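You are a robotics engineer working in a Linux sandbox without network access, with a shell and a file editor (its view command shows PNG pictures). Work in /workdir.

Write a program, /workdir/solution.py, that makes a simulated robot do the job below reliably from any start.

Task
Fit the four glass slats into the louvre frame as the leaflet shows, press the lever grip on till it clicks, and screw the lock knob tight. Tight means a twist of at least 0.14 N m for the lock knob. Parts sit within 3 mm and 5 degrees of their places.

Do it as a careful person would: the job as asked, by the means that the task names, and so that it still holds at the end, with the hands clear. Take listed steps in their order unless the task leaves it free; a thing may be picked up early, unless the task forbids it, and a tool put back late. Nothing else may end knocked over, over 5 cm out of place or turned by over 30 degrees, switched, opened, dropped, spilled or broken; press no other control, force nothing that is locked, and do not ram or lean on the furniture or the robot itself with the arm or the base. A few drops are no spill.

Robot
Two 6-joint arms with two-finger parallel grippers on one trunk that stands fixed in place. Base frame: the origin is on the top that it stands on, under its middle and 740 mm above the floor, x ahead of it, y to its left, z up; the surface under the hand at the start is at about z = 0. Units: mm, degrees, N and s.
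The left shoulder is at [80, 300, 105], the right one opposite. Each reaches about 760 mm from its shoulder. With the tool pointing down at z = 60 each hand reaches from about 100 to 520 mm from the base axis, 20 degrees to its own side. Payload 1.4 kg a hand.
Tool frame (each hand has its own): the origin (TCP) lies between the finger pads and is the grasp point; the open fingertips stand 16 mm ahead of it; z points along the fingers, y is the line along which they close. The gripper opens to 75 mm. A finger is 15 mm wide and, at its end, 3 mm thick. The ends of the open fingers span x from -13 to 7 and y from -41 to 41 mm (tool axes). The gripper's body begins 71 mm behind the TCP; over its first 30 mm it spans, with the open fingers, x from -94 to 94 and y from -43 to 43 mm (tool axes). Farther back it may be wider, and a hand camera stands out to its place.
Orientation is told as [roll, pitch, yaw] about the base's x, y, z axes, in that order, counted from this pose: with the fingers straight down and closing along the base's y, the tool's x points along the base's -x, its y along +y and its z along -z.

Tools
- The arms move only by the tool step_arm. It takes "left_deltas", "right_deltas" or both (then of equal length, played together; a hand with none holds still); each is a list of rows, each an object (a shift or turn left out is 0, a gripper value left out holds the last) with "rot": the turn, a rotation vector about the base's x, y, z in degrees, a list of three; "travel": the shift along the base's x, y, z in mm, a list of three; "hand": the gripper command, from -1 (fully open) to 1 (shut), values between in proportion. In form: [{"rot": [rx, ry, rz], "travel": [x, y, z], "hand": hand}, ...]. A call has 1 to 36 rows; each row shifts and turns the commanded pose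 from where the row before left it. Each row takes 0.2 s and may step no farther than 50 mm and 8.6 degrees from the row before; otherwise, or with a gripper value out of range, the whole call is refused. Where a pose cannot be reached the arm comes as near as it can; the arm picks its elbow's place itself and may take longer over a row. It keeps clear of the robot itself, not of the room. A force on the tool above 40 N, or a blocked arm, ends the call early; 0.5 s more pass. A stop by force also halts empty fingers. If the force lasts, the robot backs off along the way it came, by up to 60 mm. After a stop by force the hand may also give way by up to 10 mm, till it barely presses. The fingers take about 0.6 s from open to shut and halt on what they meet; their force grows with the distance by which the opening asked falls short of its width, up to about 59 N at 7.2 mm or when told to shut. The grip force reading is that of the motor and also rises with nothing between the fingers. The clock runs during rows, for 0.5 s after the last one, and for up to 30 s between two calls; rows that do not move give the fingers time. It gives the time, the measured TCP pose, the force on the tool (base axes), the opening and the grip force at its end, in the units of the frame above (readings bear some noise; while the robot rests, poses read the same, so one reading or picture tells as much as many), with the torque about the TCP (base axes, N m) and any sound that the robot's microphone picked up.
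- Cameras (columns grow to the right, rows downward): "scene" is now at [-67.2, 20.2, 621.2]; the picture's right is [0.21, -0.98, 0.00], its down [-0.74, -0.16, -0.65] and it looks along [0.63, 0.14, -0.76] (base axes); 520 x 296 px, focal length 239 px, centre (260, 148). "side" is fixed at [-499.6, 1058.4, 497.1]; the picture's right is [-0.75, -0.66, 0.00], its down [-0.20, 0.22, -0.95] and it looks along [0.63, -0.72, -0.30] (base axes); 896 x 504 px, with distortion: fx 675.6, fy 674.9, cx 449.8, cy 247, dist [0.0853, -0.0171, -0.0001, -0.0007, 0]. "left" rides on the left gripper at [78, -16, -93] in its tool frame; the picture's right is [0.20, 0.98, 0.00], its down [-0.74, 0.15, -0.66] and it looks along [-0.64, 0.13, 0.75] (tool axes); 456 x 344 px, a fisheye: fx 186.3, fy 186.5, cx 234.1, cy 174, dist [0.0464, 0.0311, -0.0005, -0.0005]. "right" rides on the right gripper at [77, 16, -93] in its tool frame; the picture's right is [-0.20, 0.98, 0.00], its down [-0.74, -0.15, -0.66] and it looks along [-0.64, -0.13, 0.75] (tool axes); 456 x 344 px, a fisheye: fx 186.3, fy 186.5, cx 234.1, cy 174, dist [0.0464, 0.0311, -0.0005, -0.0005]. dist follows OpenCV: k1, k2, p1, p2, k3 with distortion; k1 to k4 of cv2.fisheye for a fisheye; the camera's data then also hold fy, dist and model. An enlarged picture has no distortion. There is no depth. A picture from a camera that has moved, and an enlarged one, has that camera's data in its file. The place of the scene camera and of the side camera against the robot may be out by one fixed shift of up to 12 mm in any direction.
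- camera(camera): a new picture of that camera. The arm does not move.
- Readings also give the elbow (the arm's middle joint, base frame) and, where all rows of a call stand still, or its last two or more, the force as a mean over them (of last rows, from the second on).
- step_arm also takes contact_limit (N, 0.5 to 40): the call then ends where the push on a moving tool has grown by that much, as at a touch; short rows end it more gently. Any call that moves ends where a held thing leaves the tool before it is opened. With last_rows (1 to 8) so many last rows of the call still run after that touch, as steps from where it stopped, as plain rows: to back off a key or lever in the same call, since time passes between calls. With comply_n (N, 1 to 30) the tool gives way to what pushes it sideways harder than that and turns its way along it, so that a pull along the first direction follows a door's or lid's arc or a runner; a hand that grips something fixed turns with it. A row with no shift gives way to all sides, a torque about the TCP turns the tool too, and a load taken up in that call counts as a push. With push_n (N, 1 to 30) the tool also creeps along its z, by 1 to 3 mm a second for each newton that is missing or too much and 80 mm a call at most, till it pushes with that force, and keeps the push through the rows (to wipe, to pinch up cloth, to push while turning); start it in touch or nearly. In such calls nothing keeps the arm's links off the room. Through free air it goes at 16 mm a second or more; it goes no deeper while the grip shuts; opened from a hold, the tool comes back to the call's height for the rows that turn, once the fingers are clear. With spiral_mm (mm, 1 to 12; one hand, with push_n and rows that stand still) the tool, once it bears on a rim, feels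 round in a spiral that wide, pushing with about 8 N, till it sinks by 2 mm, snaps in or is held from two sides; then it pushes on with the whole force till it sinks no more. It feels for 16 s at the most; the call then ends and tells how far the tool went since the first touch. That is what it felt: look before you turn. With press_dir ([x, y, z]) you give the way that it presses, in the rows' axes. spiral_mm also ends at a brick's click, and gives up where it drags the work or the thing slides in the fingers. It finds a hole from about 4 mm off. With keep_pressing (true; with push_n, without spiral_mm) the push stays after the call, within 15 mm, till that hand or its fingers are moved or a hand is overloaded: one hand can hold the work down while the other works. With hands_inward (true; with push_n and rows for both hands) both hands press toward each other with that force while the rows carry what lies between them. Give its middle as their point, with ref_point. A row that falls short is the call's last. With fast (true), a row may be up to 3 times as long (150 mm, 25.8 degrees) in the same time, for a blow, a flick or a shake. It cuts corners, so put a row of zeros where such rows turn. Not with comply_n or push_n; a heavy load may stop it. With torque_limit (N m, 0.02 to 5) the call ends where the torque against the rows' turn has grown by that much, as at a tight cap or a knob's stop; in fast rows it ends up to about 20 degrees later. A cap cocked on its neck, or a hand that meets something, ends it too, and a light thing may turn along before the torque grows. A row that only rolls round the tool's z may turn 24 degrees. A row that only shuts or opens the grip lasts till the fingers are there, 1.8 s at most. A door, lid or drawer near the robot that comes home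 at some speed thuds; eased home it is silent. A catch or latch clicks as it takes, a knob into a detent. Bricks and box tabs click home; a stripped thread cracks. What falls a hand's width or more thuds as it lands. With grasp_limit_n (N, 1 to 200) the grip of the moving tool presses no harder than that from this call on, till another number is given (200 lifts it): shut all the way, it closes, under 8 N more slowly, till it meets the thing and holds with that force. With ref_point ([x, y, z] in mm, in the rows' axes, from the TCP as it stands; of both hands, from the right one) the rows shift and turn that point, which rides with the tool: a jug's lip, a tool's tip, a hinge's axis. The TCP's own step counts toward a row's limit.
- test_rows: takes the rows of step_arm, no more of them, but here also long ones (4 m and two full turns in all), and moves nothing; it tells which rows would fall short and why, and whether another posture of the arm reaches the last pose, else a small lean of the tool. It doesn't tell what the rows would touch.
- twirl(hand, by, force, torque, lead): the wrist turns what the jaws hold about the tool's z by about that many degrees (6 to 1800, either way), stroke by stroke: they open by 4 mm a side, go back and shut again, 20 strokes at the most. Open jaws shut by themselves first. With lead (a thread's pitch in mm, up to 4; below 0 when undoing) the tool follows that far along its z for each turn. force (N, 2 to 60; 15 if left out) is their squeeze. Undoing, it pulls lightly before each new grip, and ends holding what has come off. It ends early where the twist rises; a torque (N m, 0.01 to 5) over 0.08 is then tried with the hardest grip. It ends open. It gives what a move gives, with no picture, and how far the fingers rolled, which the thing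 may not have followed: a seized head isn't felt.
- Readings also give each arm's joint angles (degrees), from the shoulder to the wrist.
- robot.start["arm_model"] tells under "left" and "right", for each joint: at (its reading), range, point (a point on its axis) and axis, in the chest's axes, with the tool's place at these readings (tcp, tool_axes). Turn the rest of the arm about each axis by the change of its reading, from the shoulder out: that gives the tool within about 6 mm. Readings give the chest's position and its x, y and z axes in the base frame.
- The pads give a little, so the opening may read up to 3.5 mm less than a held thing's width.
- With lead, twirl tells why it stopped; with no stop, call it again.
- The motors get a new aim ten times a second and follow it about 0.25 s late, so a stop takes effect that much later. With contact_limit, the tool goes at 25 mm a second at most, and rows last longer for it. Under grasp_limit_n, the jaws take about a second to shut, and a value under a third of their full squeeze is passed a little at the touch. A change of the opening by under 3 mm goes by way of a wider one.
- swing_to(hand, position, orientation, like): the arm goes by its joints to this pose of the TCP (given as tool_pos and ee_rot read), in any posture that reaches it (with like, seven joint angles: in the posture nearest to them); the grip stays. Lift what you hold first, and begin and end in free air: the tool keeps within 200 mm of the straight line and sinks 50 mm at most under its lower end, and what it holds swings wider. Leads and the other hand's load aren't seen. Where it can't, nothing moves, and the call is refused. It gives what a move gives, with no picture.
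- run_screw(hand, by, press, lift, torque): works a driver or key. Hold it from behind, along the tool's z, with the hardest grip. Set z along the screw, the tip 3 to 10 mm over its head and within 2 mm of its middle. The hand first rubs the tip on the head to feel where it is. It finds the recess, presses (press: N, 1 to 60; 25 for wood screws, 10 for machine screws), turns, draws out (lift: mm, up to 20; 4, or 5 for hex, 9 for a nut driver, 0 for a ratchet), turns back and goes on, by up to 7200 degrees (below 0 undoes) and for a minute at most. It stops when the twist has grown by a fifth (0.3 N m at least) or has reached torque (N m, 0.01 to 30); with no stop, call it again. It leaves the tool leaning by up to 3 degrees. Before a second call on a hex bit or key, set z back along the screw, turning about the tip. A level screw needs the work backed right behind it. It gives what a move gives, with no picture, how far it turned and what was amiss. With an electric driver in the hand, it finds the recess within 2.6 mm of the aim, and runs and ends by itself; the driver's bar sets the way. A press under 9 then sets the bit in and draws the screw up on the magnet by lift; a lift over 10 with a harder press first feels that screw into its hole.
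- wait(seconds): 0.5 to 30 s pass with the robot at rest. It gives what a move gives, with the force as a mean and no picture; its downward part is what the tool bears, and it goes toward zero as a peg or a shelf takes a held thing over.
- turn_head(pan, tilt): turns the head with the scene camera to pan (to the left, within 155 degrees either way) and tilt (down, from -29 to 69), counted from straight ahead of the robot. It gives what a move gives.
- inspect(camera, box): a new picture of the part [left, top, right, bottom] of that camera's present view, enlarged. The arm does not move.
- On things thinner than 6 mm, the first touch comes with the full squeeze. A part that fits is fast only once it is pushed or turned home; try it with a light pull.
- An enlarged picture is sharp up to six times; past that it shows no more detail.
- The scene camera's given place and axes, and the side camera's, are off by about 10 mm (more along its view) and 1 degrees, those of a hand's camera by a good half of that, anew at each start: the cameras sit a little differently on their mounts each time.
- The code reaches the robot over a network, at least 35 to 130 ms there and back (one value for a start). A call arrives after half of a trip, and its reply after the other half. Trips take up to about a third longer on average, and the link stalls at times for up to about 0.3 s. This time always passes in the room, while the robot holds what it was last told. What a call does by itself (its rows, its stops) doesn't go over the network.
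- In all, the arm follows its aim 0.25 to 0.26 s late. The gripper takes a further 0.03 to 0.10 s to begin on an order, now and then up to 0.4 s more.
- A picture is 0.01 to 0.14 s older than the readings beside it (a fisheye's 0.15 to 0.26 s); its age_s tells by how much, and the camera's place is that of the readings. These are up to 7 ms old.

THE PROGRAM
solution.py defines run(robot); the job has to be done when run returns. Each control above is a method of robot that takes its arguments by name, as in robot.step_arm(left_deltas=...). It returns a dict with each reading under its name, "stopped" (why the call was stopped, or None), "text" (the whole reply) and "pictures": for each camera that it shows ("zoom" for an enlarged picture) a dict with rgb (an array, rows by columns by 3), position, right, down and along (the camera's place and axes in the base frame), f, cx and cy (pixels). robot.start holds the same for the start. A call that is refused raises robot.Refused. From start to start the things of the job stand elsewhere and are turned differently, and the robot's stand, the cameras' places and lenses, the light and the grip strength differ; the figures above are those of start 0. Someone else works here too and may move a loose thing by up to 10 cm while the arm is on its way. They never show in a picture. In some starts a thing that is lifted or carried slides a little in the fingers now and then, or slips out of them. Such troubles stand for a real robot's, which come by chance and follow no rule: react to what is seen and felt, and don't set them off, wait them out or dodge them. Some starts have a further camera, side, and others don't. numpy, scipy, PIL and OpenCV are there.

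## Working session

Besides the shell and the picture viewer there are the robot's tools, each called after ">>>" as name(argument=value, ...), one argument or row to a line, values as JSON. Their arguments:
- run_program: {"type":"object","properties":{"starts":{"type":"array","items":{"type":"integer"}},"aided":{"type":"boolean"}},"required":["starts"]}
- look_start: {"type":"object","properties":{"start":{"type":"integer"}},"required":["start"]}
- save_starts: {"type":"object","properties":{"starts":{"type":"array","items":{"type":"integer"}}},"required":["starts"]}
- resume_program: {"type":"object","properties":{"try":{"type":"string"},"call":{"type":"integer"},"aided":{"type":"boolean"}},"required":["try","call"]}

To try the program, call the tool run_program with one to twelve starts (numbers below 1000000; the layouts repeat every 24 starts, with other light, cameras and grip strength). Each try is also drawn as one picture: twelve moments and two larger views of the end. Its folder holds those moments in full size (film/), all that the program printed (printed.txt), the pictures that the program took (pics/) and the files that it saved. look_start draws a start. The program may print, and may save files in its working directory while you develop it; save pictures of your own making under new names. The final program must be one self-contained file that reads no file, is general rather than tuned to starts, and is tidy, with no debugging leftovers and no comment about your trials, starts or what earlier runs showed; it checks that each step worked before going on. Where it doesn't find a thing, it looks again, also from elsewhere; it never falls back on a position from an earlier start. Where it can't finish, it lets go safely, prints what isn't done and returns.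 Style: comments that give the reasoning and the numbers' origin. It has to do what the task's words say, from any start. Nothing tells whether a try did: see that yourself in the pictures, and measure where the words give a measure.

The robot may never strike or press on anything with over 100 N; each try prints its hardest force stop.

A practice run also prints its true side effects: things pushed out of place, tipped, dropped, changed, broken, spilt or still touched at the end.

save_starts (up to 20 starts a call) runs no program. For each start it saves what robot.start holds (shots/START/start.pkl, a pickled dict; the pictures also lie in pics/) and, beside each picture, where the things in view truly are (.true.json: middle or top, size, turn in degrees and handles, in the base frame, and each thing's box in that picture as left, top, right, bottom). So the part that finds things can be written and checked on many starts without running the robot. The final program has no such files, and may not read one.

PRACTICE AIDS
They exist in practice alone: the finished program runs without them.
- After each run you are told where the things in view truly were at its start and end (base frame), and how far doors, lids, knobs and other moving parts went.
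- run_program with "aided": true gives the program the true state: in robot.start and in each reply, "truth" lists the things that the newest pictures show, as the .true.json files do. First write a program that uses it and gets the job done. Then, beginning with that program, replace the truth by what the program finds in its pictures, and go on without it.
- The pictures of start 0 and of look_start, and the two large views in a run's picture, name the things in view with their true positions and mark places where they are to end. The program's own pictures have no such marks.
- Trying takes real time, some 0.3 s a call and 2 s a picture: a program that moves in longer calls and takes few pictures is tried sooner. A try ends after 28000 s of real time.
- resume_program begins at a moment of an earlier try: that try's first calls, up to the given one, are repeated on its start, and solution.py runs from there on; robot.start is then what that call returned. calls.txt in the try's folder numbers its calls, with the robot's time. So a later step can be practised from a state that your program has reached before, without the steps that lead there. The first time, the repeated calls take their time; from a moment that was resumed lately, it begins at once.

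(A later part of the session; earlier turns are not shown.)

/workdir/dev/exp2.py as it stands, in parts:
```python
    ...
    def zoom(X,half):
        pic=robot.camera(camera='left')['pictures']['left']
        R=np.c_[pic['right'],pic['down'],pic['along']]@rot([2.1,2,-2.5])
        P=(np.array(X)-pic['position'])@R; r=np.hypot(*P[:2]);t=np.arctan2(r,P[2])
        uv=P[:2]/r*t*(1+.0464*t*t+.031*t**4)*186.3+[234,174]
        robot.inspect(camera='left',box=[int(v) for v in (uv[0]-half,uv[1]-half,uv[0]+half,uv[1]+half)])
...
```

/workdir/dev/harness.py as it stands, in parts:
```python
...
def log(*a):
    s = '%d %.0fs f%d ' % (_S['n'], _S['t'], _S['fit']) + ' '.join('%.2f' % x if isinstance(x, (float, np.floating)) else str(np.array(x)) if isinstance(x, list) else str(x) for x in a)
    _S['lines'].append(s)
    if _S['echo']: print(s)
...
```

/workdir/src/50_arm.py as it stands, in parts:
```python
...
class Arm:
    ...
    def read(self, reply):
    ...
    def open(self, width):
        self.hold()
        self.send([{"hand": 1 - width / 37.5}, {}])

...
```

>>> run_program(
  starts=[120,109,134,135,138,140,143,127,136,121,141,124],
  aided=true,
)

```text
start 120: the program ran to its end; ended at 905 s after 362 calls; force stops 0; side effects: none; picture: runs/027_start120/film.png
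truly, at the start (base frame, mm): glass slat middle [365.0, -60.0, 62.0], turned -90.0 degrees; glass slat middle [365.0, -103.0, 62.0], turned -90.0 degrees; glass slat middle [365.0, -146.0, 62.0], turned -90.0 degrees; glass slat middle [365.0, -189.0, 62.0], turned -90.0 degrees; lever grip middle [250.0, 520.0, 10.0], turned 179.0 degrees; lock knob middle [318.0, 512.0, 13.0], turned -46.0 degrees; louvre frame middle [365.0, 190.0, 68.0], turned -90.0 degrees; louvre work board middle [385.0, 140.0, 17.0], turned -90.0 degrees; louvre leaflet middle [679.0, 128.0, 133.0], turned -92.0 degrees; stove work board middle [425.0, -240.0, -239.0], turned 0.0 degrees; canoe work board middle [425.0, 140.0, -189.0], turned 0.0 degrees; canoe rudder middle [150.0, 270.0, -204.0], turned 0.0 degrees; press stand middle [425.0, 510.0, -215.0], turned 0.0 degrees; press barrel middle [275.0, 550.0, -200.0], turned 0.0 degrees; press piston middle [195.0, 450.0, -213.0], turned 0.0 degrees; tambi press work board middle [425.0, 520.0, -235.0], turned 0.0 degrees
truly, at the end (base frame, mm): glass slat middle [366.0, 323.0, 72.0], turned -90.0 degrees; glass slat middle [365.0, 235.0, 72.0], turned -90.0 degrees; glass slat middle [365.0, 145.0, 72.0], turned -90.0 degrees; glass slat middle [367.0, 57.0, 72.0], turned -90.0 degrees; lever grip middle [264.0, 190.0, 120.0], turned 53.0 degrees; lock knob middle [252.0, 101.0, 94.0], turned 174.0 degrees; louvre frame middle [365.0, 190.0, 68.0], turned -90.0 degrees; press barrel middle [275.0, 550.0, -200.0], turned 0.0 degrees; press piston middle [195.0, 450.0, -213.0], turned 0.0 degrees
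The louvre is assembled.

start 109: the program ran to its end; ended at 818 s after 331 calls; force stops 0; side effects: none; picture: runs/027_start109/film.png
truly, at the start (base frame, mm): glass slat middle [365.0, -110.0, 62.0], turned -90.0 degrees; glass slat middle [365.0, -153.0, 62.0], turned -90.0 degrees; glass slat middle [365.0, -196.0, 62.0], turned -90.0 degrees; glass slat middle [365.0, -239.0, 62.0], turned -90.0 degrees; lever grip middle [375.0, 431.0, 32.0], turned 16.0 degrees; lock knob middle [427.0, 468.0, 9.0], turned 74.0 degrees; louvre frame middle [365.0, 140.0, 68.0], turned -90.0 degrees; louvre work board middle [385.0, 90.0, 17.0], turned -90.0 degrees
truly, at the end (base frame, mm): glass slat middle [364.0, 274.0, 72.0], turned -90.0 degrees; glass slat middle [366.0, 185.0, 72.0], turned -90.0 degrees; glass slat middle [364.0, 96.0, 72.0], turned -90.0 degrees; glass slat middle [366.0, 7.0, 72.0], turned -90.0 degrees; lever grip middle [264.0, 140.0, 120.0], turned -44.0 degrees; lock knob middle [252.0, 51.0, 94.0], turned -76.0 degrees
The louvre is assembled.

start 134: the program ran to its end; ended at 825 s after 330 calls; force stops 0; side effects: none; picture: runs/027_start134/film.png
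truly, at the start (base frame, mm): glass slat middle [365.0, -160.0, 62.0], turned -90.0 degrees; glass slat middle [365.0, -203.0, 62.0], turned -90.0 degrees; glass slat middle [365.0, -246.0, 62.0], turned -90.0 degrees; glass slat middle [365.0, -289.0, 62.0], turned -90.0 degrees; lever grip middle [325.0, 325.0, 32.0], turned -33.0 degrees; lock knob middle [428.0, 444.0, 9.0], turned -34.0 degrees; louvre frame middle [365.0, 90.0, 68.0], turned -90.0 degrees; louvre work board middle [385.0, 40.0, 17.0], turned -90.0 degrees; louvre leaflet middle [676.0, 38.0, 133.0], turned -90.0 degrees
truly, at the end (base frame, mm): glass slat middle [365.0, 224.0, 72.0], turned -90.0 degrees; glass slat middle [365.0, 134.0, 72.0], turned -90.0 degrees; glass slat middle [365.0, 45.0, 72.0], turned -90.0 degrees; glass slat middle [366.0, -43.0, 72.0], turned -90.0 degrees; lever grip middle [264.0, 91.0, 120.0], turned -62.0 degrees; lock knob middle [252.0, 2.0, 94.0], turned 155.0 degrees
The louvre is assembled.

start 135: the program ran to its end; ended at 854 s after 337 calls; force stops 0; side effects: none; picture: runs/027_start135/film.png
truly, at the start (base frame, mm): glass slat middle [365.0, -60.0, 62.0], turned -90.0 degrees; glass slat middle [365.0, -103.0, 62.0], turned -90.0 degrees; glass slat middle [365.0, -146.0, 62.0], turned -90.0 degrees; glass slat middle [365.0, -189.0, 62.0], turned -90.0 degrees; lever grip middle [333.0, 445.0, 32.0], turned -125.0 degrees; lock knob middle [399.0, 548.0, 9.0], turned 23.0 degrees; stove work board middle [425.0, -240.0, -239.0], turned 0.0 degrees; louvre frame middle [365.0, 190.0, 68.0], turned -90.0 degrees; tambi press work board middle [425.0, 520.0, -235.0], turned 0.0 degrees; louvre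 work board middle [385.0, 140.0, 17.0], turned -90.0 degrees
truly, at the end (base frame, mm): glass slat middle [365.0, 323.0, 72.0], turned -90.0 degrees; glass slat middle [364.0, 235.0, 72.0], turned -90.0 degrees; glass slat middle [365.0, 145.0, 72.0], turned -90.0 degrees; glass slat middle [367.0, 57.0, 72.0], turned -90.0 degrees; lever grip middle [264.0, 190.0, 120.0], turned -144.0 degrees; lock knob middle [252.0, 101.0, 94.0], turned -177.0 degrees; louvre frame middle [365.0, 190.0, 68.0], turned -90.0 degrees
The louvre is assembled.

start 138: the simulator could not run this start; take another

start 140: the program ran to its end; ended at 935 s after 388 calls; force stops 0; side effects: none; picture: runs/027_start140/film.png
truly, at the start (base frame, mm): glass slat middle [365.0, -60.0, 62.0], turned -90.0 degrees; glass slat middle [365.0, -103.0, 62.0], turned -90.0 degrees; glass slat middle [365.0, -146.0, 62.0], turned -90.0 degrees; glass slat middle [365.0, -189.0, 62.0], turned -90.0 degrees; lever grip middle [308.0, 446.0, 32.0], turned 10.0 degrees; lock knob middle [433.0, 520.0, 9.0], turned 179.0 degrees; louvre frame middle [365.0, 190.0, 68.0], turned -90.0 degrees; tambi press work board middle [425.0, 520.0, -235.0], turned 0.0 degrees; louvre work board middle [385.0, 140.0, 17.0], turned -90.0 degrees
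truly, at the end (base frame, mm): glass slat middle [364.0, 323.0, 72.0], turned -90.0 degrees; glass slat middle [364.0, 235.0, 72.0], turned -90.0 degrees; glass slat middle [363.0, 146.0, 72.0], turned -90.0 degrees; glass slat middle [364.0, 57.0, 72.0], turned -90.0 degrees; lever grip middle [264.0, 190.0, 120.0], turned -9.0 degrees; lock knob middle [252.0, 101.0, 94.0], turned 28.0 degrees; louvre frame middle [365.0, 190.0, 68.0], turned -90.0 degrees
The louvre is assembled.

start 143: the program ran to its end; ended at 863 s after 359 calls; force stops 0; side effects: none; picture: runs/027_start143/film.png
truly, at the start (base frame, mm): glass slat middle [365.0, -60.0, 62.0], turned -90.0 degrees; glass slat middle [365.0, -103.0, 62.0], turned -90.0 degrees; glass slat middle [365.0, -146.0, 62.0], turned -90.0 degrees; glass slat middle [365.0, -189.0, 62.0], turned -90.0 degrees; lever grip middle [380.0, 512.0, 20.0], turned -112.0 degrees; lock knob middle [363.0, 426.0, 21.0], turned -152.0 degrees; louvre frame middle [365.0, 190.0, 68.0], turned -90.0 degrees; louvre work board middle [385.0, 140.0, 17.0], turned -90.0 degrees; louvre leaflet middle [679.0, 160.0, 133.0], turned -89.0 degrees; noodle die middle [295.0, 430.0, -235.0], turned 0.0 degrees; canoe work board middle [425.0, 140.0, -189.0], turned 0.0 degrees; press stand middle [425.0, 510.0, -215.0], turned 0.0 degrees; press barrel middle [275.0, 550.0, -200.0], turned 0.0 degrees; press piston middle [195.0, 450.0, -213.0], turned 0.0 degrees; tambi press work board middle [425.0, 520.0, -235.0], turned 0.0 degrees
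truly, at the end (base frame, mm): glass slat middle [364.0, 324.0, 72.0], turned -90.0 degrees; glass slat middle [364.0, 235.0, 72.0], turned -90.0 degrees; glass slat middle [366.0, 145.0, 72.0], turned -90.0 degrees; glass slat middle [365.0, 56.0, 72.0], turned -90.0 degrees; lever grip middle [264.0, 190.0, 120.0], turned -171.0 degrees; lock knob middle [252.0, 101.0, 94.0], turned -130.0 degrees; press barrel middle [275.0, 550.0, -200.0], turned 0.0 degrees; louvre frame middle [365.0, 190.0, 68.0], turned -90.0 degrees; press lid middle [165.0, 560.0, -229.0], turned 0.0 degrees
Trouble: the fingers do not hold the lock knob as planned
The louvre is assembled.

start 127: the program ran to its end; ended at 949 s after 371 calls; force stops 0; side effects: none; picture: runs/027_start127/film.png
truly, at the start (base frame, mm): glass slat middle [315.0, -60.0, 62.0], turned -90.0 degrees; glass slat middle [315.0, -103.0, 62.0], turned -90.0 degrees; glass slat middle [315.0, -146.0, 62.0], turned -90.0 degrees; glass slat middle [315.0, -189.0, 62.0], turned -90.0 degrees; lever grip middle [398.0, 520.0, 10.0], turned -178.0 degrees; lock knob middle [424.0, 443.0, 21.0], turned -136.0 degrees; louvre frame middle [315.0, 190.0, 68.0], turned -90.0 degrees; louvre work board middle [335.0, 140.0, 17.0], turned -90.0 degrees; louvre leaflet middle [632.0, 114.0, 133.0], turned -90.0 degrees
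truly, at the end (base frame, mm): glass slat middle [314.0, 324.0, 72.0], turned -90.0 degrees; glass slat middle [314.0, 235.0, 72.0], turned -90.0 degrees; glass slat middle [313.0, 146.0, 72.0], turned -90.0 degrees; glass slat middle [315.0, 56.0, 72.0], turned -90.0 degrees; lever grip middle [214.0, 190.0, 120.0], turned 64.0 degrees; lock knob middle [202.0, 101.0, 94.0], turned 64.0 degrees; louvre frame middle [315.0, 190.0, 68.0], turned -90.0 degrees
The louvre is assembled.

start 136: the program ran to its end; ended at 876 s after 369 calls; force stops 0; side effects: none; picture: runs/027_start136/film.png
truly, at the start (base frame, mm): glass slat middle [365.0, -60.0, 62.0], turned -90.0 degrees; glass slat middle [365.0, -103.0, 62.0], turned -90.0 degrees; glass slat middle [365.0, -146.0, 62.0], turned -90.0 degrees; glass slat middle [365.0, -189.0, 62.0], turned -90.0 degrees; lever grip middle [311.0, 522.0, 10.0], turned 2.0 degrees; lock knob middle [418.0, 544.0, 9.0], turned -7.0 degrees; louvre frame middle [365.0, 190.0, 68.0], turned -90.0 degrees; louvre work board middle [385.0, 140.0, 17.0], turned -90.0 degrees
truly, at the end (base frame, mm): glass slat middle [366.0, 323.0, 72.0], turned -90.0 degrees; glass slat middle [364.0, 235.0, 72.0], turned -90.0 degrees; glass slat middle [364.0, 146.0, 72.0], turned -90.0 degrees; glass slat middle [365.0, 56.0, 72.0], turned -90.0 degrees; lever grip middle [264.0, 190.0, 120.0], turned -93.0 degrees; lock knob middle [252.0, 101.0, 94.0], turned 163.0 degrees; louvre frame middle [365.0, 190.0, 68.0], turned -90.0 degrees
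The louvre is assembled.

start 121: the program ran to its end; ended at 888 s after 352 calls; force stops 0; side effects: none; picture: runs/027_start121/film.png
truly, at the start (base frame, mm): glass slat middle [365.0, -60.0, 62.0], turned -90.0 degrees; glass slat middle [365.0, -103.0, 62.0], turned -90.0 degrees; glass slat middle [365.0, -146.0, 62.0], turned -90.0 degrees; glass slat middle [365.0, -189.0, 62.0], turned -90.0 degrees; lever grip middle [381.0, 444.0, 32.0], turned -115.0 degrees; lock knob middle [437.0, 516.0, 13.0], turned -179.0 degrees; louvre frame middle [365.0, 190.0, 68.0], turned -90.0 degrees; tambi press work board middle [425.0, 520.0, -235.0], turned 0.0 degrees; louvre work board middle [385.0, 140.0, 17.0], turned -90.0 degrees
truly, at the end (base frame, mm): glass slat middle [364.0, 323.0, 72.0], turned -90.0 degrees; glass slat middle [364.0, 235.0, 72.0], turned -90.0 degrees; glass slat middle [364.0, 146.0, 72.0], turned -90.0 degrees; glass slat middle [365.0, 56.0, 72.0], turned -90.0 degrees; lever grip middle [264.0, 190.0, 120.0], turned -145.0 degrees; lock knob middle [252.0, 101.0, 94.0], turned 39.0 degrees; louvre frame middle [365.0, 190.0, 68.0], turned -90.0 degrees
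Trouble: the left arm stopped in row 27 (left hand): the held thing left the tool; the commanded pose is now the measured one
The louvre is assembled.

start 141: the program ran to its end; ended at 876 s after 348 calls; force stops 0; side effects: none; picture: runs/027_start141/film.png
truly, at the start (base frame, mm): glass slat middle [365.0, -60.0, 62.0], turned -90.0 degrees; glass slat middle [365.0, -103.0, 62.0], turned -90.0 degrees; glass slat middle [365.0, -146.0, 62.0], turned -90.0 degrees; glass slat middle [365.0, -189.0, 62.0], turned -90.0 degrees; lever grip middle [259.0, 412.0, 32.0], turned -108.0 degrees; lock knob middle [388.0, 523.0, 9.0], turned -123.0 degrees; louvre frame middle [365.0, 190.0, 68.0], turned -90.0 degrees; stove work board middle [425.0, -240.0, -239.0], turned 0.0 degrees; louvre work board middle [385.0, 140.0, 17.0], turned -90.0 degrees
truly, at the end (base frame, mm): glass slat middle [367.0, 323.0, 72.0], turned -90.0 degrees; glass slat middle [365.0, 235.0, 72.0], turned -90.0 degrees; glass slat middle [363.0, 146.0, 72.0], turned -90.0 degrees; glass slat middle [365.0, 57.0, 72.0], turned -90.0 degrees; lever grip middle [264.0, 190.0, 120.0], turned 142.0 degrees; lock knob middle [252.0, 101.0, 94.0], turned 97.0 degrees; louvre frame middle [365.0, 190.0, 68.0], turned -90.0 degrees
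The louvre is assembled.

start 124: the program ran to its end; ended at 830 s after 332 calls; force stops 0; side effects: none; picture: runs/027_start124/film.png
truly, at the start (base frame, mm): glass slat middle [315.0, 40.0, 62.0], turned -90.0 degrees; glass slat middle [315.0, -3.0, 62.0], turned -90.0 degrees; glass slat middle [315.0, -46.0, 62.0], turned -90.0 degrees; glass slat middle [315.0, -89.0, 62.0], turned -90.0 degrees; lever grip middle [195.0, 564.0, 32.0], turned 35.0 degrees; lock knob middle [338.0, 521.0, 21.0], turned -21.0 degrees; louvre frame middle [315.0, 290.0, 68.0], turned -90.0 degrees; louvre work board middle [335.0, 240.0, 17.0], turned -90.0 degrees; louvre leaflet middle [625.0, 259.0, 133.0], turned -89.0 degrees
truly, at the end (base frame, mm): glass slat middle [314.0, 423.0, 72.0], turned -90.0 degrees; glass slat middle [314.0, 335.0, 72.0], turned -90.0 degrees; glass slat middle [314.0, 246.0, 72.0], turned -90.0 degrees; glass slat middle [314.0, 157.0, 72.0], turned -90.0 degrees; lever grip middle [214.0, 290.0, 120.0], turned -15.0 degrees; lock knob middle [202.0, 201.0, 94.0], turned 120.0 degrees; louvre frame middle [315.0, 290.0, 68.0], turned -90.0 degrees; louvre work board middle [335.0, 240.0, 17.0], turned -90.0 degrees
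Trouble: the fingers do not hold the lock knob as planned
The louvre is assembled.
```

```bash
cd /workdir; dev/sum 027; for r in 143 124 121; do echo "--- $r"; n=$(grep -m1 TROUBLE runs/027_start$r/log.txt | cut -d' ' -f1); dev/lg 027_start$r . 3000 170 | awk -v n=$n '$1>=n-4 && $1<=n+8' | grep -v ' look \| rest ' ; done
```

```text
== start109: The louvre is assembled.
== start120: The louvre is assembled.
== start121: The louvre is assembled.
204 510s f106 TROUBLE fit_knob Trouble('the left arm stopped in row 27 (left hand): the held thing left the tool; the commanded po
== start124: The louvre is assembled.
177 445s f101 TROUBLE fit_knob Trouble('the fingers do not hold the lock knob as planned')
== start127: The louvre is assembled.
== start134: The louvre is assembled.
== start135: The louvre is assembled.
== start136: The louvre is assembled.
== start140: The louvre is assembled.
== start141: The louvre is assembled.
== start143: The louvre is assembled.
199 483s f112 TROUBLE fit_knob Trouble('the fingers do not hold the lock knob as planned')
--- 143
195 471s f112 seen lock knob [-1.13 236.37 21.23] 0.00 TRUE [-2. 236. 21.] tilt 0 yaw -152.0
196 474s f112 creep [-1.13 236.37 69.23] [-0.36 0.01 -1.27] [0.09 0.33 -0.19 0.24 0.25 -0.01] [0.5 -0.1 0.4]
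197 478s f112 creep [-1.13 236.37 34.23] [0.18 0.96 -0.08] [-0.05 0.28 -0.4 0.3 0.16 -0.02] [-0.1 0.5 0.2]
198 480s f112 width 0.00 42.00
199 483s f112 creep [-1.13 236.37 79.23] [-0.25 1.07 -4.7] [-0.1 0.76 0.04 -0.2 0.14 -0.11] [-0.5 -1.1 -1.1]
199 483s f112 TROUBLE fit_knob Trouble('the fingers do not hold the lock knob as planned')
200 485s f112 bear (0, 0, 0) (0, 0, 0) [-1.82 237.89 73.49] 92.11 [0.1 -1.1 -1.1] [0.03 -0.02 -0.02]
202 489s f112 creep [-1.82 237.89 118.49] [1.19 1.74 -2.54] [-0.1 0.48 -0.09 -0.34 0.11 -0.09] [-0.4 0.4 0.4]
204 489s f120 seen lock knob [-38.96 276.16 21.25] 0.00 TRUE [-39. 276. 21.] tilt 0 yaw -161.0
204 489s f120 plan lock knob left 0.00 [-29.44 27.56 92.11 67.86 90.04 1.15] None
207 500s f120 creep [-38.96 276.16 79.25] [-0.72 1.09 -1.61] [-0.11 0.13 0.2 -0.21 0.2 -0.07] [0.1 0.3 0.]
--- 124
173 433s f101 creep [23.64 231.99 69.17] [0.36 -1.21 1.69] [0.2 -0.45 0.22 -0.06 0.06 0.13] [0.2 -0.8 0.]
174 438s f101 creep [23.64 231.99 34.17] [2.16 -0.34 -0.14] [0.38 0.16 -0.26 -0.04 0.24 0.29] [-0.6 -0.4 -0.5]
175 441s f101 creep [23.64 231.99 34.17] [0.09 -0.37 0.02] [0.01 0.14 -0.18 0.23 -0.08 -0.01] [0.2 0.3 0.7]
176 442s f101 width 0.00 39.00
177 445s f101 creep [23.64 231.99 79.17] [1.82 -0.46 -3.32] [0.23 0.61 -0.07 -0.23 -0.05 0.22] [-1.2 -0.3 -0.8]
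177 445s f101 TROUBLE fit_knob Trouble('the fingers do not hold the lock knob as planned')
178 448s f101 bear (0, 0, 0) (0, 0, 0) [25.09 230.86 76.98] 71.59 [1.1 -0.3 -0.4] [-0.03 0.02 0.01]
180 452s f101 creep [25.09 230.86 121.98] [1.19 1.91 -1.4] [-0.07 0.31 -0.14 -0.38 -0. -0.05] [-1.2 -0.6 -0.2]
182 452s f109 seen lock knob [100.78 257.37 21.16] 0.00 TRUE [100. 258. 21.] tilt 0 yaw -25.0
182 452s f109 plan lock knob left 0.00 [-39.52 36.71 76.56 68.59 90.64 98.14] None
185 460s f109 creep [100.78 257.37 79.16] [-0.18 1.63 1.35] [-0.23 0.41 -0.95 0.65 -0.13 -0.38] [-1.7 -0.8 -1.2]
--- 121
200 502s f104 creep [70.27 331.14 68.71] [-1.23 -0.31 -4.69] [-0. 0.59 0.05 0.15 0.22 -0.01] [-1. -0.7 -2.]
202 502s f106 near lock knob [71.23 325.05 52.85] [-0.22 -0.04 0.05 -0.12 -0.5 0.01] 0.99 91 [0.53 0.09 0.22 0.57 0.72 0.99] TRUE [71. 325. 52.] tilt 90 yaw -178.0
203 509s f106 TEXT step_arm stopped in row 27 (left hand): the held thing left the tool; the commanded pose is now the measured one
204 510s f106 TROUBLE fit_knob Trouble('the left arm stopped in row 27 (left hand): the held thing left the tool; the commanded pose is now the measured one')
205 512s f106 bear (0, 0, 0) (0, 0, 0) [-122.34 354.07 66.34] 72.81 [-0.7 0.7 0.1] [0.03 -0.06 0.]
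207 516s f106 creep [-122.34 354.07 111.34] [2.5 1.95 -0.14] [0.04 0.24 -0.18 -0.58 -0.04 -0.11] [0.6 -0.1 0.6]
209 516s f114 seen lock knob [-114.15 342.07 9.08] 0.00 TRUE [-114. 342. 9.] tilt 0 yaw 159.0
209 516s f114 plan lock knob left 0.00 [-51.88 20.5 103.69 56.19 88.77 9.34] None
212 526s f114 creep [-114.15 342.07 67.08] [-0.99 -0.09 1.19] [0. -0.15 -0.07 0.26 0.22 -0.11] [-0.7 -0.4 -0.4]
```

```bash
cd /workdir; dev/lg 027_start140 'plan\|off\|mouth' 100 150; for d in runs/027_*; do echo $d $(grep -c 'stroke ' $d/log.txt) $(grep 'bear (0, 0, 0) \[' $d/log.txt | sed 's/.* \(-\?[0-9.]*\) *\]$/\1/' | tr '\n' ' '); done
```

```text
6 16s f2 plan left -30.00 30.00 [77.57 66.36 101.69 126.59] [27.54 16.82 20.86 22.1] 26.00
17 39s f10 plan left -30.00 30.00 [75.27 63.68 101.49 126.52] [25.76 14.89 19.53 21.18] 26.00
32 82s f17 off [-0.99 0.81 2.96] [-0.99 0.71 3.55]
34 86s f19 off [-0.78 0.55 1.42] [-0.78 1.11 1.68]
45 114s f21 plan left -40.00 45.00 [76.66 66.05 116.39 140.74] [34.01 23.51 32.86 18.26] 26.00
59 155s f29 off [-0.39 0.25 2.48] [-0.39 0.18 3.04]
61 158s f31 off [0.67 0.4 1.3] [0.67 0.42 1.28]
72 186s f33 plan left -40.00 55.00 [67.45 55.84 116.41 139.54] [25.73 24.12 41.93 19.46] 18.00
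88 225s f49 off [-1.9 1.71 0.82] [-1.91 2.27 -0.61]
91 231s f51 off [0.7 0. 0.62] [0.7 0.11 0.86]
102 259s f53 plan right -40.00 50.00 [143.44 133.89 67.52 92.05] [15.56 25.11 19.75 31.83] 26.00
115 295s f61 plan right -40.00 50.00 [143.01 133.33 68.59 92.98] [15.99 25.67 20.84 33.64] 26.00
129 330s f70 off [-1.74 0.63 -1.1] [-1.76 2.21 -2.78]
131 333s f72 off [-1.09 1.13 -0.62] [-1.1 1.78 -2.13]
136 345s f74 off [1.04 0.24 -2.03] [1.04 0.78 -2.35]
146 367s f79 off [-2.58 -0.32 0.12] [-2.58 0.15 -0.79]
151 380s f81 off [-0.32 -0.74 0.29] [-0.32 -1.45 0.28]
155 389s f83 off [0.84 -1.24 0.54] [0.84 -1.77 0.72]
159 398s f85 off [-0.94 0.97 -0.81] [-0.94 1.38 -0.57]
161 402s f87 off [0.52 -0.03 -0.66] [0.52 -0.17 -0.38]
179 442s f103 plan lever grip left 20.00 [-31.21 0.82 122.4 43.55 77.68 -41.52] None
196 479s f111 off [-0.6 0.84] [-0.5 0.69 1.43 0.43 0.27 -0.09]
200 486s f113 off [-0.43 0.04] [-0.37 -0.02 -0.27 0.17 0.19 -0.01]
209 502s f115 mouth [-0.4 -0.12 1.47]
216 514s f117 plan lock knob left 0.00 [-34.97 46.85 62.68 71.83 90.18 53.28] None
236 567s f129 off [1.26 0.12] [1.26 0.17 0.78 -0.27 0.05 0.08]
242 580s f131 off [0.47 0.99] [0.46 0.99 1.25 0.01 -0.04 0.14]
248 592s f133 off [0.15 -1.32] [0.13 -1.32 -0.12 -0.05 -0.07 0.04]
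251 596s f135 off [0.1 -0.35] [0.09 -0.33 -0.14 -0.14 -0.04 0.]
256 603s f137 mouth [0.03 -0.24 6.53]
runs/027_start109 51 0.21 0.23 0.19 0.27 0.28 0.45 0.44
runs/027_start120 52 0.28 0.24 0.38 0.57
runs/027_start121 51 0.18 0.27 0.21 0.21 0.53 0.49
runs/027_start124 51 0.25 0.23 0.24 0.26 0.25 0.28 0.41 0.35 0.35 0.45
runs/027_start127 60 0.19 0.26 0.25 0.29 0.26 0.21 0.41 0.55
runs/027_start134 50 0.27 0.28 0.23 0.26 0.49 0.65
runs/027_start135 51 0.26 0.21 0.27 0.25 0.27 0.49
runs/027_start136 77 0.25 0.24 0.23 0.28 0.23 0.62
runs/027_start140 61 0.27 0.28 0.28 0.49 0.56
runs/027_start141 50 0.27 0.31 0.26 0.33 0.53 0.62
runs/027_start143 59 0.19 0.22 0.23 0.19 0.27 0.26 0.72
```

```bash
cd /workdir; ls pics | head; ls runs/003_start0 runs/003_start0/pics runs/004_start1/pics | head -60; ls dev; ls shots | tr '\n' ' '
```

```text
runs/003_start0:
calls.txt
film
film.png
pics
printed.txt
solution.py

runs/003_start0/pics:
000_left.json
000_left.png
000_right.json
000_right.png
000_scene.json
000_scene.png
000_side.json
000_side.png
002_scene.json
002_scene.png
003_zoom.json
003_zoom.png
004_zoom.json
004_zoom.png
005_zoom.json
005_zoom.png
006_zoom.json
006_zoom.png
007_zoom.json
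007_zoom.png
008_zoom.json
008_zoom.png
009_zoom.json
009_zoom.png
010_zoom.json
010_zoom.png
011_zoom.json
011_zoom.png
012_zoom.json
012_zoom.png
013_zoom.json
013_zoom.png
014_zoom.json
014_zoom.png
015_zoom.json
015_zoom.png
016_zoom.json
016_zoom.png
017_zoom.json
017_zoom.png

runs/004_start1/pics:
000_left.json
000_left.png
000_right.json
000_right.png
000_scene.json
000_scene.png
000_side.json
000_side.png
build.py
ed.py
evlook.py
evrest.py
exp1.py
exp10.py
exp11.py
exp2.py
exp25.py
exp3.py
exp4.py
exp5.py
exp6.py
exp7.py
exp8.py
exp9.py
extract.py
fingersets.pkl
fitfinger.py
fitmodel.py
harness.py
joints.py
kin.py
lg
lib.py
looks
mont.py
pic.py
replay.py
rests
slips.py
stress.py
sum
versions
vis.py
xrest.py
0 1 10 11 12 13 14 15 16 17 18 19 2 20 21 22 23 24 25 3 4 5 6 7 8 9 
```

View /workdir/runs/027_start120/film.png

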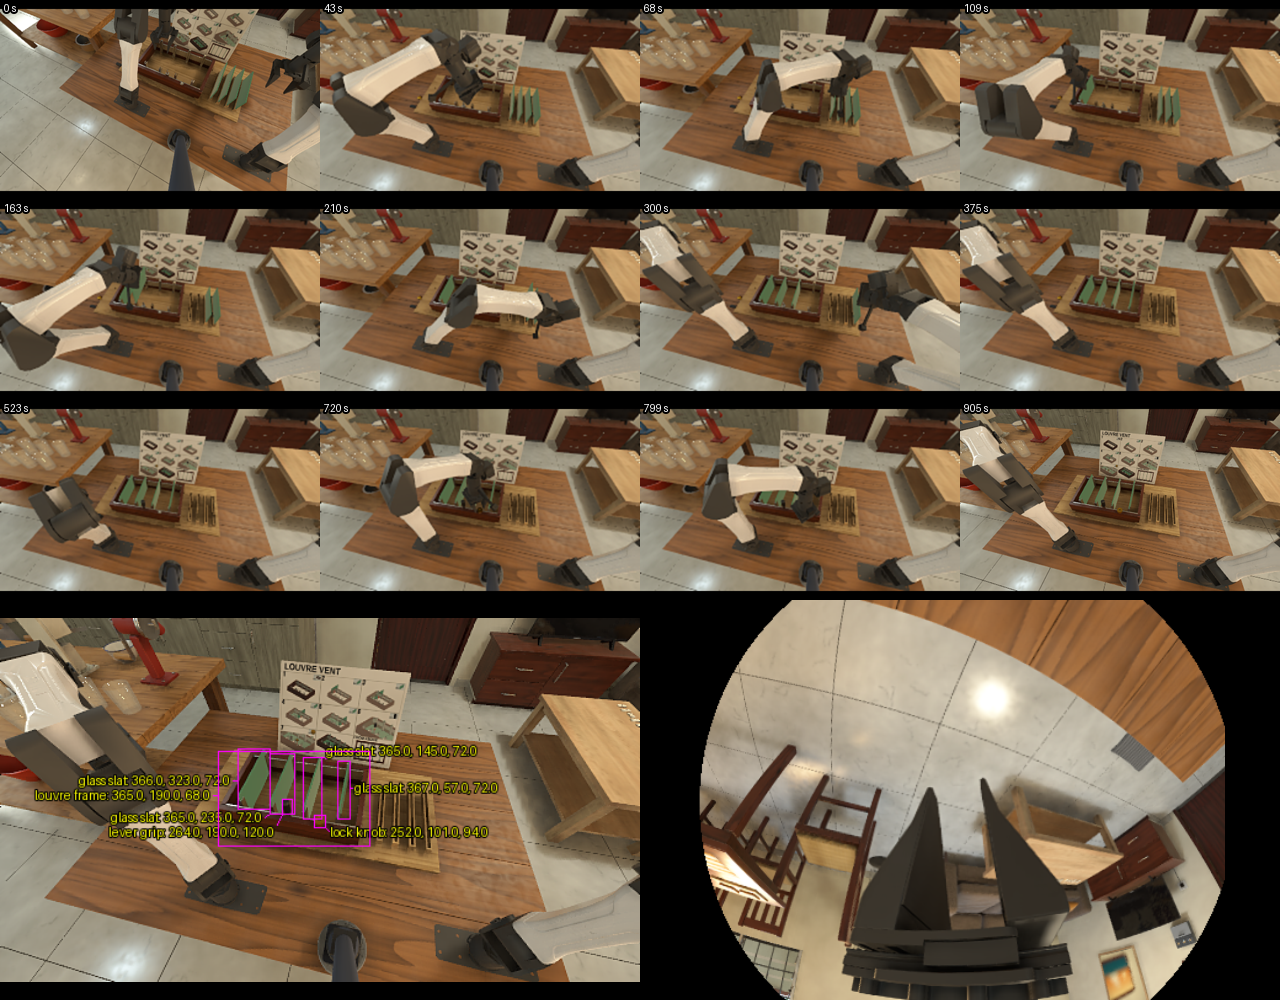

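```bash
cd /workdir; python3 - <<'E'
import cv2,numpy as np,glob
ims=[cv2.imread(f) for f in ('runs/003_start0/pics/003_zoom.png','runs/003_start0/pics/004_zoom.png')]
print([i.shape for i in ims], sorted(glob.glob('runs/004_start1/pics/*zoom.png'))[:5])
cv2.imwrite('/tmp/a.png',np.hstack([cv2.resize(i,None,fx=640/i.shape[0],fy=640/i.shape[0]) for i in ims]))
E
```

```text
[(296, 520, 3), (296, 520, 3)] []
```

View /tmp/a.png

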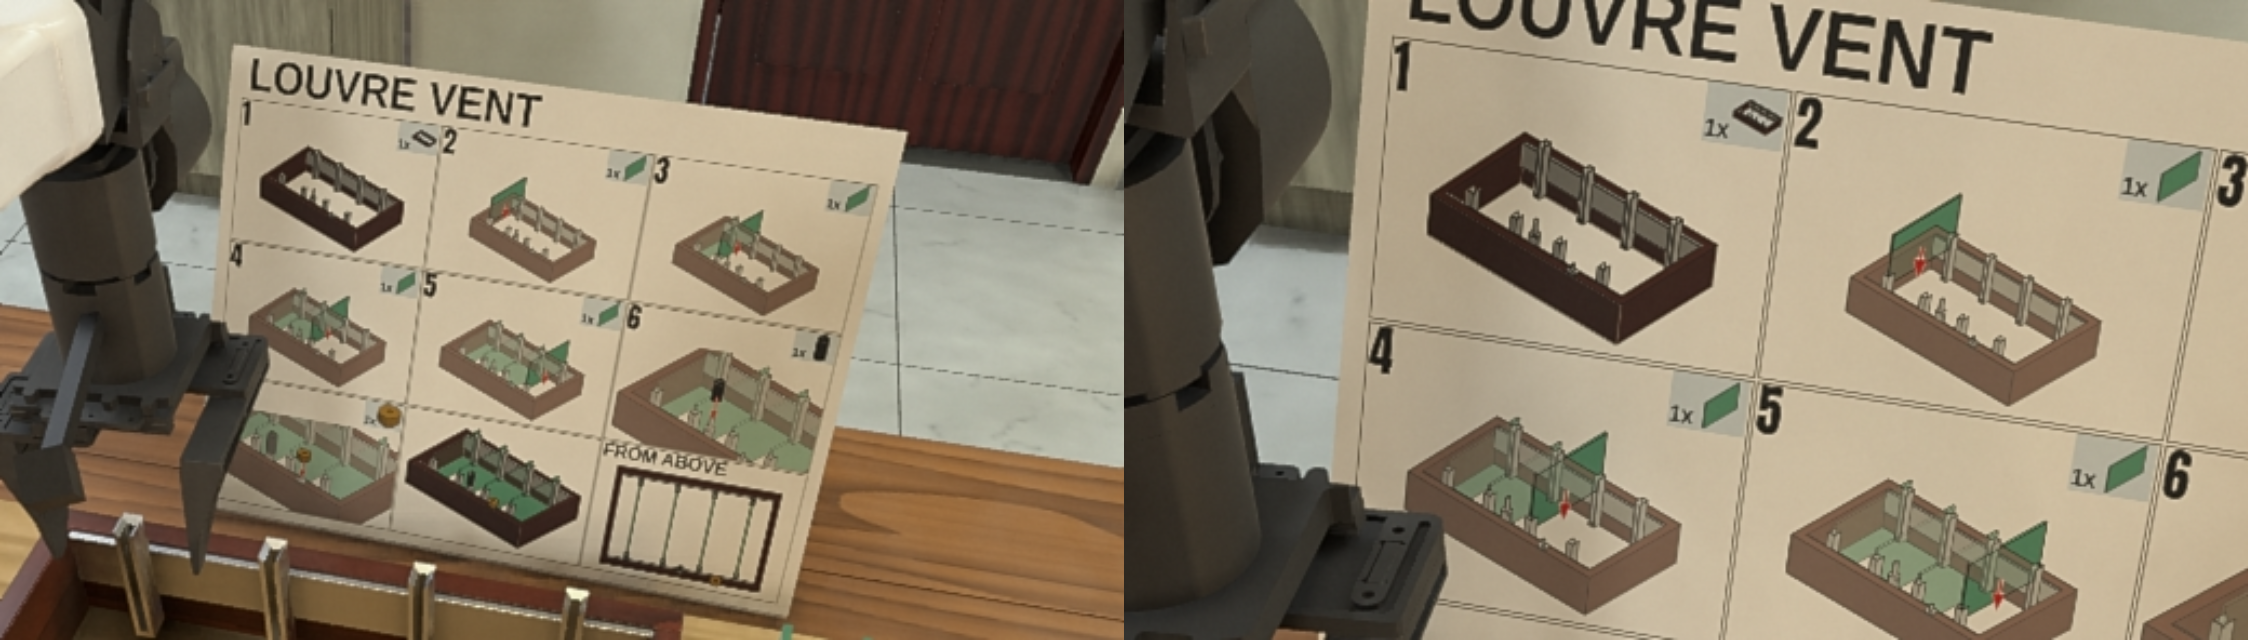

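```bash
cd /workdir; cat > dev/tight.py <<'E'
import glob,re,sys
for d in sorted(sum((glob.glob('/workdir/runs/%s_*'%r) for r in sys.argv[1:]),[])):
    L=open(d+'/log.txt').read().split('\n');out=[];last=None
    for l in L:
        nums=[float(x) for x in re.findall(r'-?\d+\.?\d*',l.split(' ',3)[-1])] if l else []
        if ' stroke ' in l: last=(nums[-3],nums[-2],nums[-1],nums[3])
        if 'bear (0, 0, 0) [' in l:
            if last: out.append('S(m%.2f w%.1f lag%.1f h%.1f)'%last);last=None
            out.append('%.0f:%.2f'%(nums[-7],nums[-1]))
    print(d[-12:],' '.join(out))
E
python3 dev/tight.py 024 026 027
```

```text
/024_start72 
/024_start73 S(m0.22 w26.2 lag2.5 h1.5) -2:0.25 -3:0.27 -4:0.27 -6:0.18 -8:0.27 -10:0.37 -10:0.67
/024_start74 S(m0.29 w26.4 lag2.5 h0.2) 0:0.25 -1:0.28 -3:0.27 -5:0.24 -5:0.54 -6:0.65
/024_start75 S(m0.25 w26.2 lag2.7 h0.7) 3:0.26 2:0.23 0:0.24 -1:0.27 -3:0.29 -4:0.59
/024_start78 
/024_start79 S(m0.22 w26.2 lag2.3 h1.4) -9:0.25 -10:0.29 -12:0.26 -14:0.26 -16:0.28 -16:0.64
/024_start83 S(m0.25 w26.0 lag2.1 h1.2) 3:0.23 2:0.22 0:0.26 -1:0.26 -4:0.26 -5:0.42 -5:0.67
/024_start84 S(m0.23 w26.0 lag2.1 h1.1) 2:0.21 1:0.25 -1:0.21 -3:0.26 -5:0.28 -7:0.27 -8:0.59
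/024_start88 S(m0.21 w26.2 lag2.5 h0.7) 2:0.18 0:0.24 -1:0.23 -3:0.27 -5:0.25 -7:0.31 -9:0.27 -9:0.65
/024_start91 S(m0.29 w26.1 lag3.0 h1.2) 1:0.26 -0:0.27 -1:0.45 -1:0.55
/024_start93 S(m0.22 w25.9 lag1.7 h0.8) -0:0.22 -2:0.20 -4:0.23 -5:0.26 -7:0.29 -10:0.29 -12:0.29 -13:0.57
026_start100 S(m0.25 w26.1 lag2.0 h1.3) -8:0.26 -9:0.24 -10:0.28 -12:0.20 -14:0.36 -16:0.32 -18:0.31 -22:0.13 -24:0.43 -25:0.63
026_start101 S(m0.29 w26.3 lag2.1 h0.8) -0:0.30 -1:0.27 -2:0.41 -3:0.58
026_start103 S(m0.28 w26.1 lag2.3 h1.4) -9:0.23 -10:0.25 -11:0.23 -12:0.28 -14:0.29 -17:0.24 -17:0.65
026_start105 S(m0.24 w26.0 lag2.0 h1.1) 5:0.22 3:0.28 2:0.26 0:0.19 -2:0.18 -4:0.25 -6:0.33 -7:0.47 -9:0.43
026_start106 S(m0.29 w26.1 lag2.4 h0.8) -0:0.30 -1:0.25 -2:0.26 -4:0.25 -5:0.55 -5:0.65
026_start109 
026_start113 S(m0.26 w26.1 lag2.2 h1.3) 0:0.19 -1:0.26 -2:0.40 -2:0.50 -3:0.48
026_start118 S(m0.25 w26.4 lag2.8 h0.6) -4:0.23 -5:0.23 -6:0.24 -8:0.24 -8:0.56
/026_start72 
/026_start78 S(m0.23 w26.0 lag2.4 h1.7) 5:0.23 4:0.24 2:0.25 0:0.30 -2:0.24 -4:0.28 -5:0.52 -6:0.60
/026_start96 
027_start109 S(m0.24 w26.2 lag2.1 h1.3) -1:0.21 -2:0.23 -3:0.19 -5:0.30 -7:0.27 -9:0.28 -10:0.45 -12:0.44
027_start120 S(m0.30 w26.2 lag2.7 h0.6) -3:0.28 -4:0.24 -5:0.38 -6:0.57
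027_start121 S(m0.31 w26.2 lag2.4 h1.2) -3:0.18 -4:0.27 -6:0.21 -7:0.20 -9:0.21 -10:0.53 -11:0.49
027_start124 S(m0.23 w26.0 lag2.4 h1.4) -6:0.25 -7:0.23 -8:0.24 -10:0.26 -12:0.25 -14:0.28 -15:0.41 -17:0.35 -19:0.35 -22:0.30 -25:0.45
027_start127 S(m0.23 w26.3 lag1.5 h0.9) -6:0.19 -7:0.26 -9:0.25 -10:0.29 -12:0.26 -14:0.21 -16:0.41 -18:0.55
027_start134 S(m0.27 w25.9 lag2.4 h1.5) 1:0.27 -0:0.28 -2:0.23 -4:0.26 -5:0.49 -5:0.65
027_start135 S(m0.26 w26.2 lag2.4 h1.3) -5:0.26 -6:0.21 -8:0.27 -10:0.25 -12:0.27 -13:0.49 -14:0.50
027_start136 S(m0.26 w26.3 lag3.0 h0.2) -3:0.25 -4:0.24 -5:0.23 -7:0.28 -9:0.23 -10:0.62
027_start140 S(m0.25 w26.5 lag2.5 h0.6) -2:0.27 -3:0.28 -5:0.28 -6:0.30 -7:0.49 -8:0.56
027_start141 S(m0.26 w26.1 lag2.7 h1.1) 3:0.27 2:0.31 1:0.26 -1:0.33 -2:0.53 -2:0.62
027_start143 S(m0.20 w26.2 lag2.1 h0.8) -5:0.20 -6:0.19 -8:0.22 -10:0.23 -12:0.19 -14:0.27 -16:0.26 -16:0.72
```

```bash
cd /workdir; for d in runs/027_*; do echo $d $(grep -o 'heard: [^|]*' $d/log.txt | tr '\n' ' '); done; dev/lg 027_start109 'off\|plan' 100 150 | head -14; cat dev/slips.py | head -30
```

```text
runs/027_start109 heard: snap
runs/027_start120 heard: snap
runs/027_start121 heard: snap
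runs/027_start124 heard: snap
runs/027_start127 heard: snap
runs/027_start134 heard: snap
runs/027_start135 heard: snap
runs/027_start136 heard: snap
runs/027_start140 heard: snap
runs/027_start141 heard: snap
runs/027_start143 heard: snap
6 16s f2 plan left -40.00 45.00 [73.85 63.11 118.06 142.54] [33.54 22.98 30.62 15.88] 26.00
17 39s f10 plan left -40.00 45.00 [73.36 62.62 118.1 142.93] [34.26 23.69 29.5 13.48] 26.00
29 74s f18 off [-1.9 -0.72 4.16] [-1.91 -0.88 5.14]
31 78s f20 off [-1.12 0.43 1.73] [-1.12 0.62 1.67]
42 105s f22 plan left -60.00 60.00 [70.69 60.63 128.19 151.97] [17.89 17.9 30.81 7.03] 26.00
57 148s f29 off [-1.16 1.2 0.99] [-1.17 0.96 -0.17]
60 154s f31 off [0.75 -0.06 1.55] [0.75 -0.06 1.38]
70 179s f33 plan right -40.00 55.00 [146.85 137.23 57.82 84.19] [12.15 21.77 19.59 26.93] 18.00
83 213s f41 plan right -40.00 55.00 [148.74 138.8 60.87 86.61] [10.26 20.2 20.39 27.11] 18.00
96 248s f49 off [2.49 2.77 -3.47] [2.48 2.5 -5.63]
101 260s f51 off [2.04 0.31 0.89] [2.04 -0.08 0.7]
103 264s f53 off [0.09 -0.06 -0.24] [0.09 0.14 -0.12]
114 291s f56 plan right -30.00 30.00 [129.49 119.62 63.27 91.13] [26.38 31.7 8.02 32.93] 26.00
126 324s f62 off [-3.94 -0.11 -1.69] [-4.08 0.46 -9.07]
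"""slips.py RUN...: how far held things slid against the told tool pose (aided runs)"""
import pickle,glob,sys,numpy as np
from scipy.spatial.transform import Rotation as Ro
np.set_printoptions(precision=0,suppress=True,linewidth=200)
for d in sorted(sum((glob.glob(f'/workdir/runs/{a}*/rec.pkl') for a in sys.argv[1:]),[])):
    rec=pickle.load(open(d,'rb'));out=[];n=0
    for s in('left','right'):
        last=None
        for i,(name,k,r) in enumerate(rec):
            if s+'_width' not in r or s+'_deltas' not in k: continue
            if r.get('stopped'): out.append(f'{i}:STOP {r["stopped"][:22]}')
            p=np.array(r[s+'_tool_pos']);T=[t for t in r.get('truth') or [] if t['name'] in('glass slat','lever grip','lock knob')]
            if r[s+'_grip_force']>25 and T:
                t=min(T,key=lambda t:np.linalg.norm(t['centre']-p));o=Ro.from_euler('xyz',r[s+'_ee_rot'],degrees=True).inv().apply(t['centre']-p)
                n+=last is None
                if last is None: t0=r['time']
                elif np.linalg.norm(o-last)>4: out.append(f'{i}:{t["name"][-4:]}{o-last} +{r["time"]-t0:.0f}s w{r[s+"_width"]}')
                last=o
            else: last=None
    print(d.split('/')[-2],n,'; '.join(out).replace('.]',']').replace('. ',' ').replace('  ',' '))
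```

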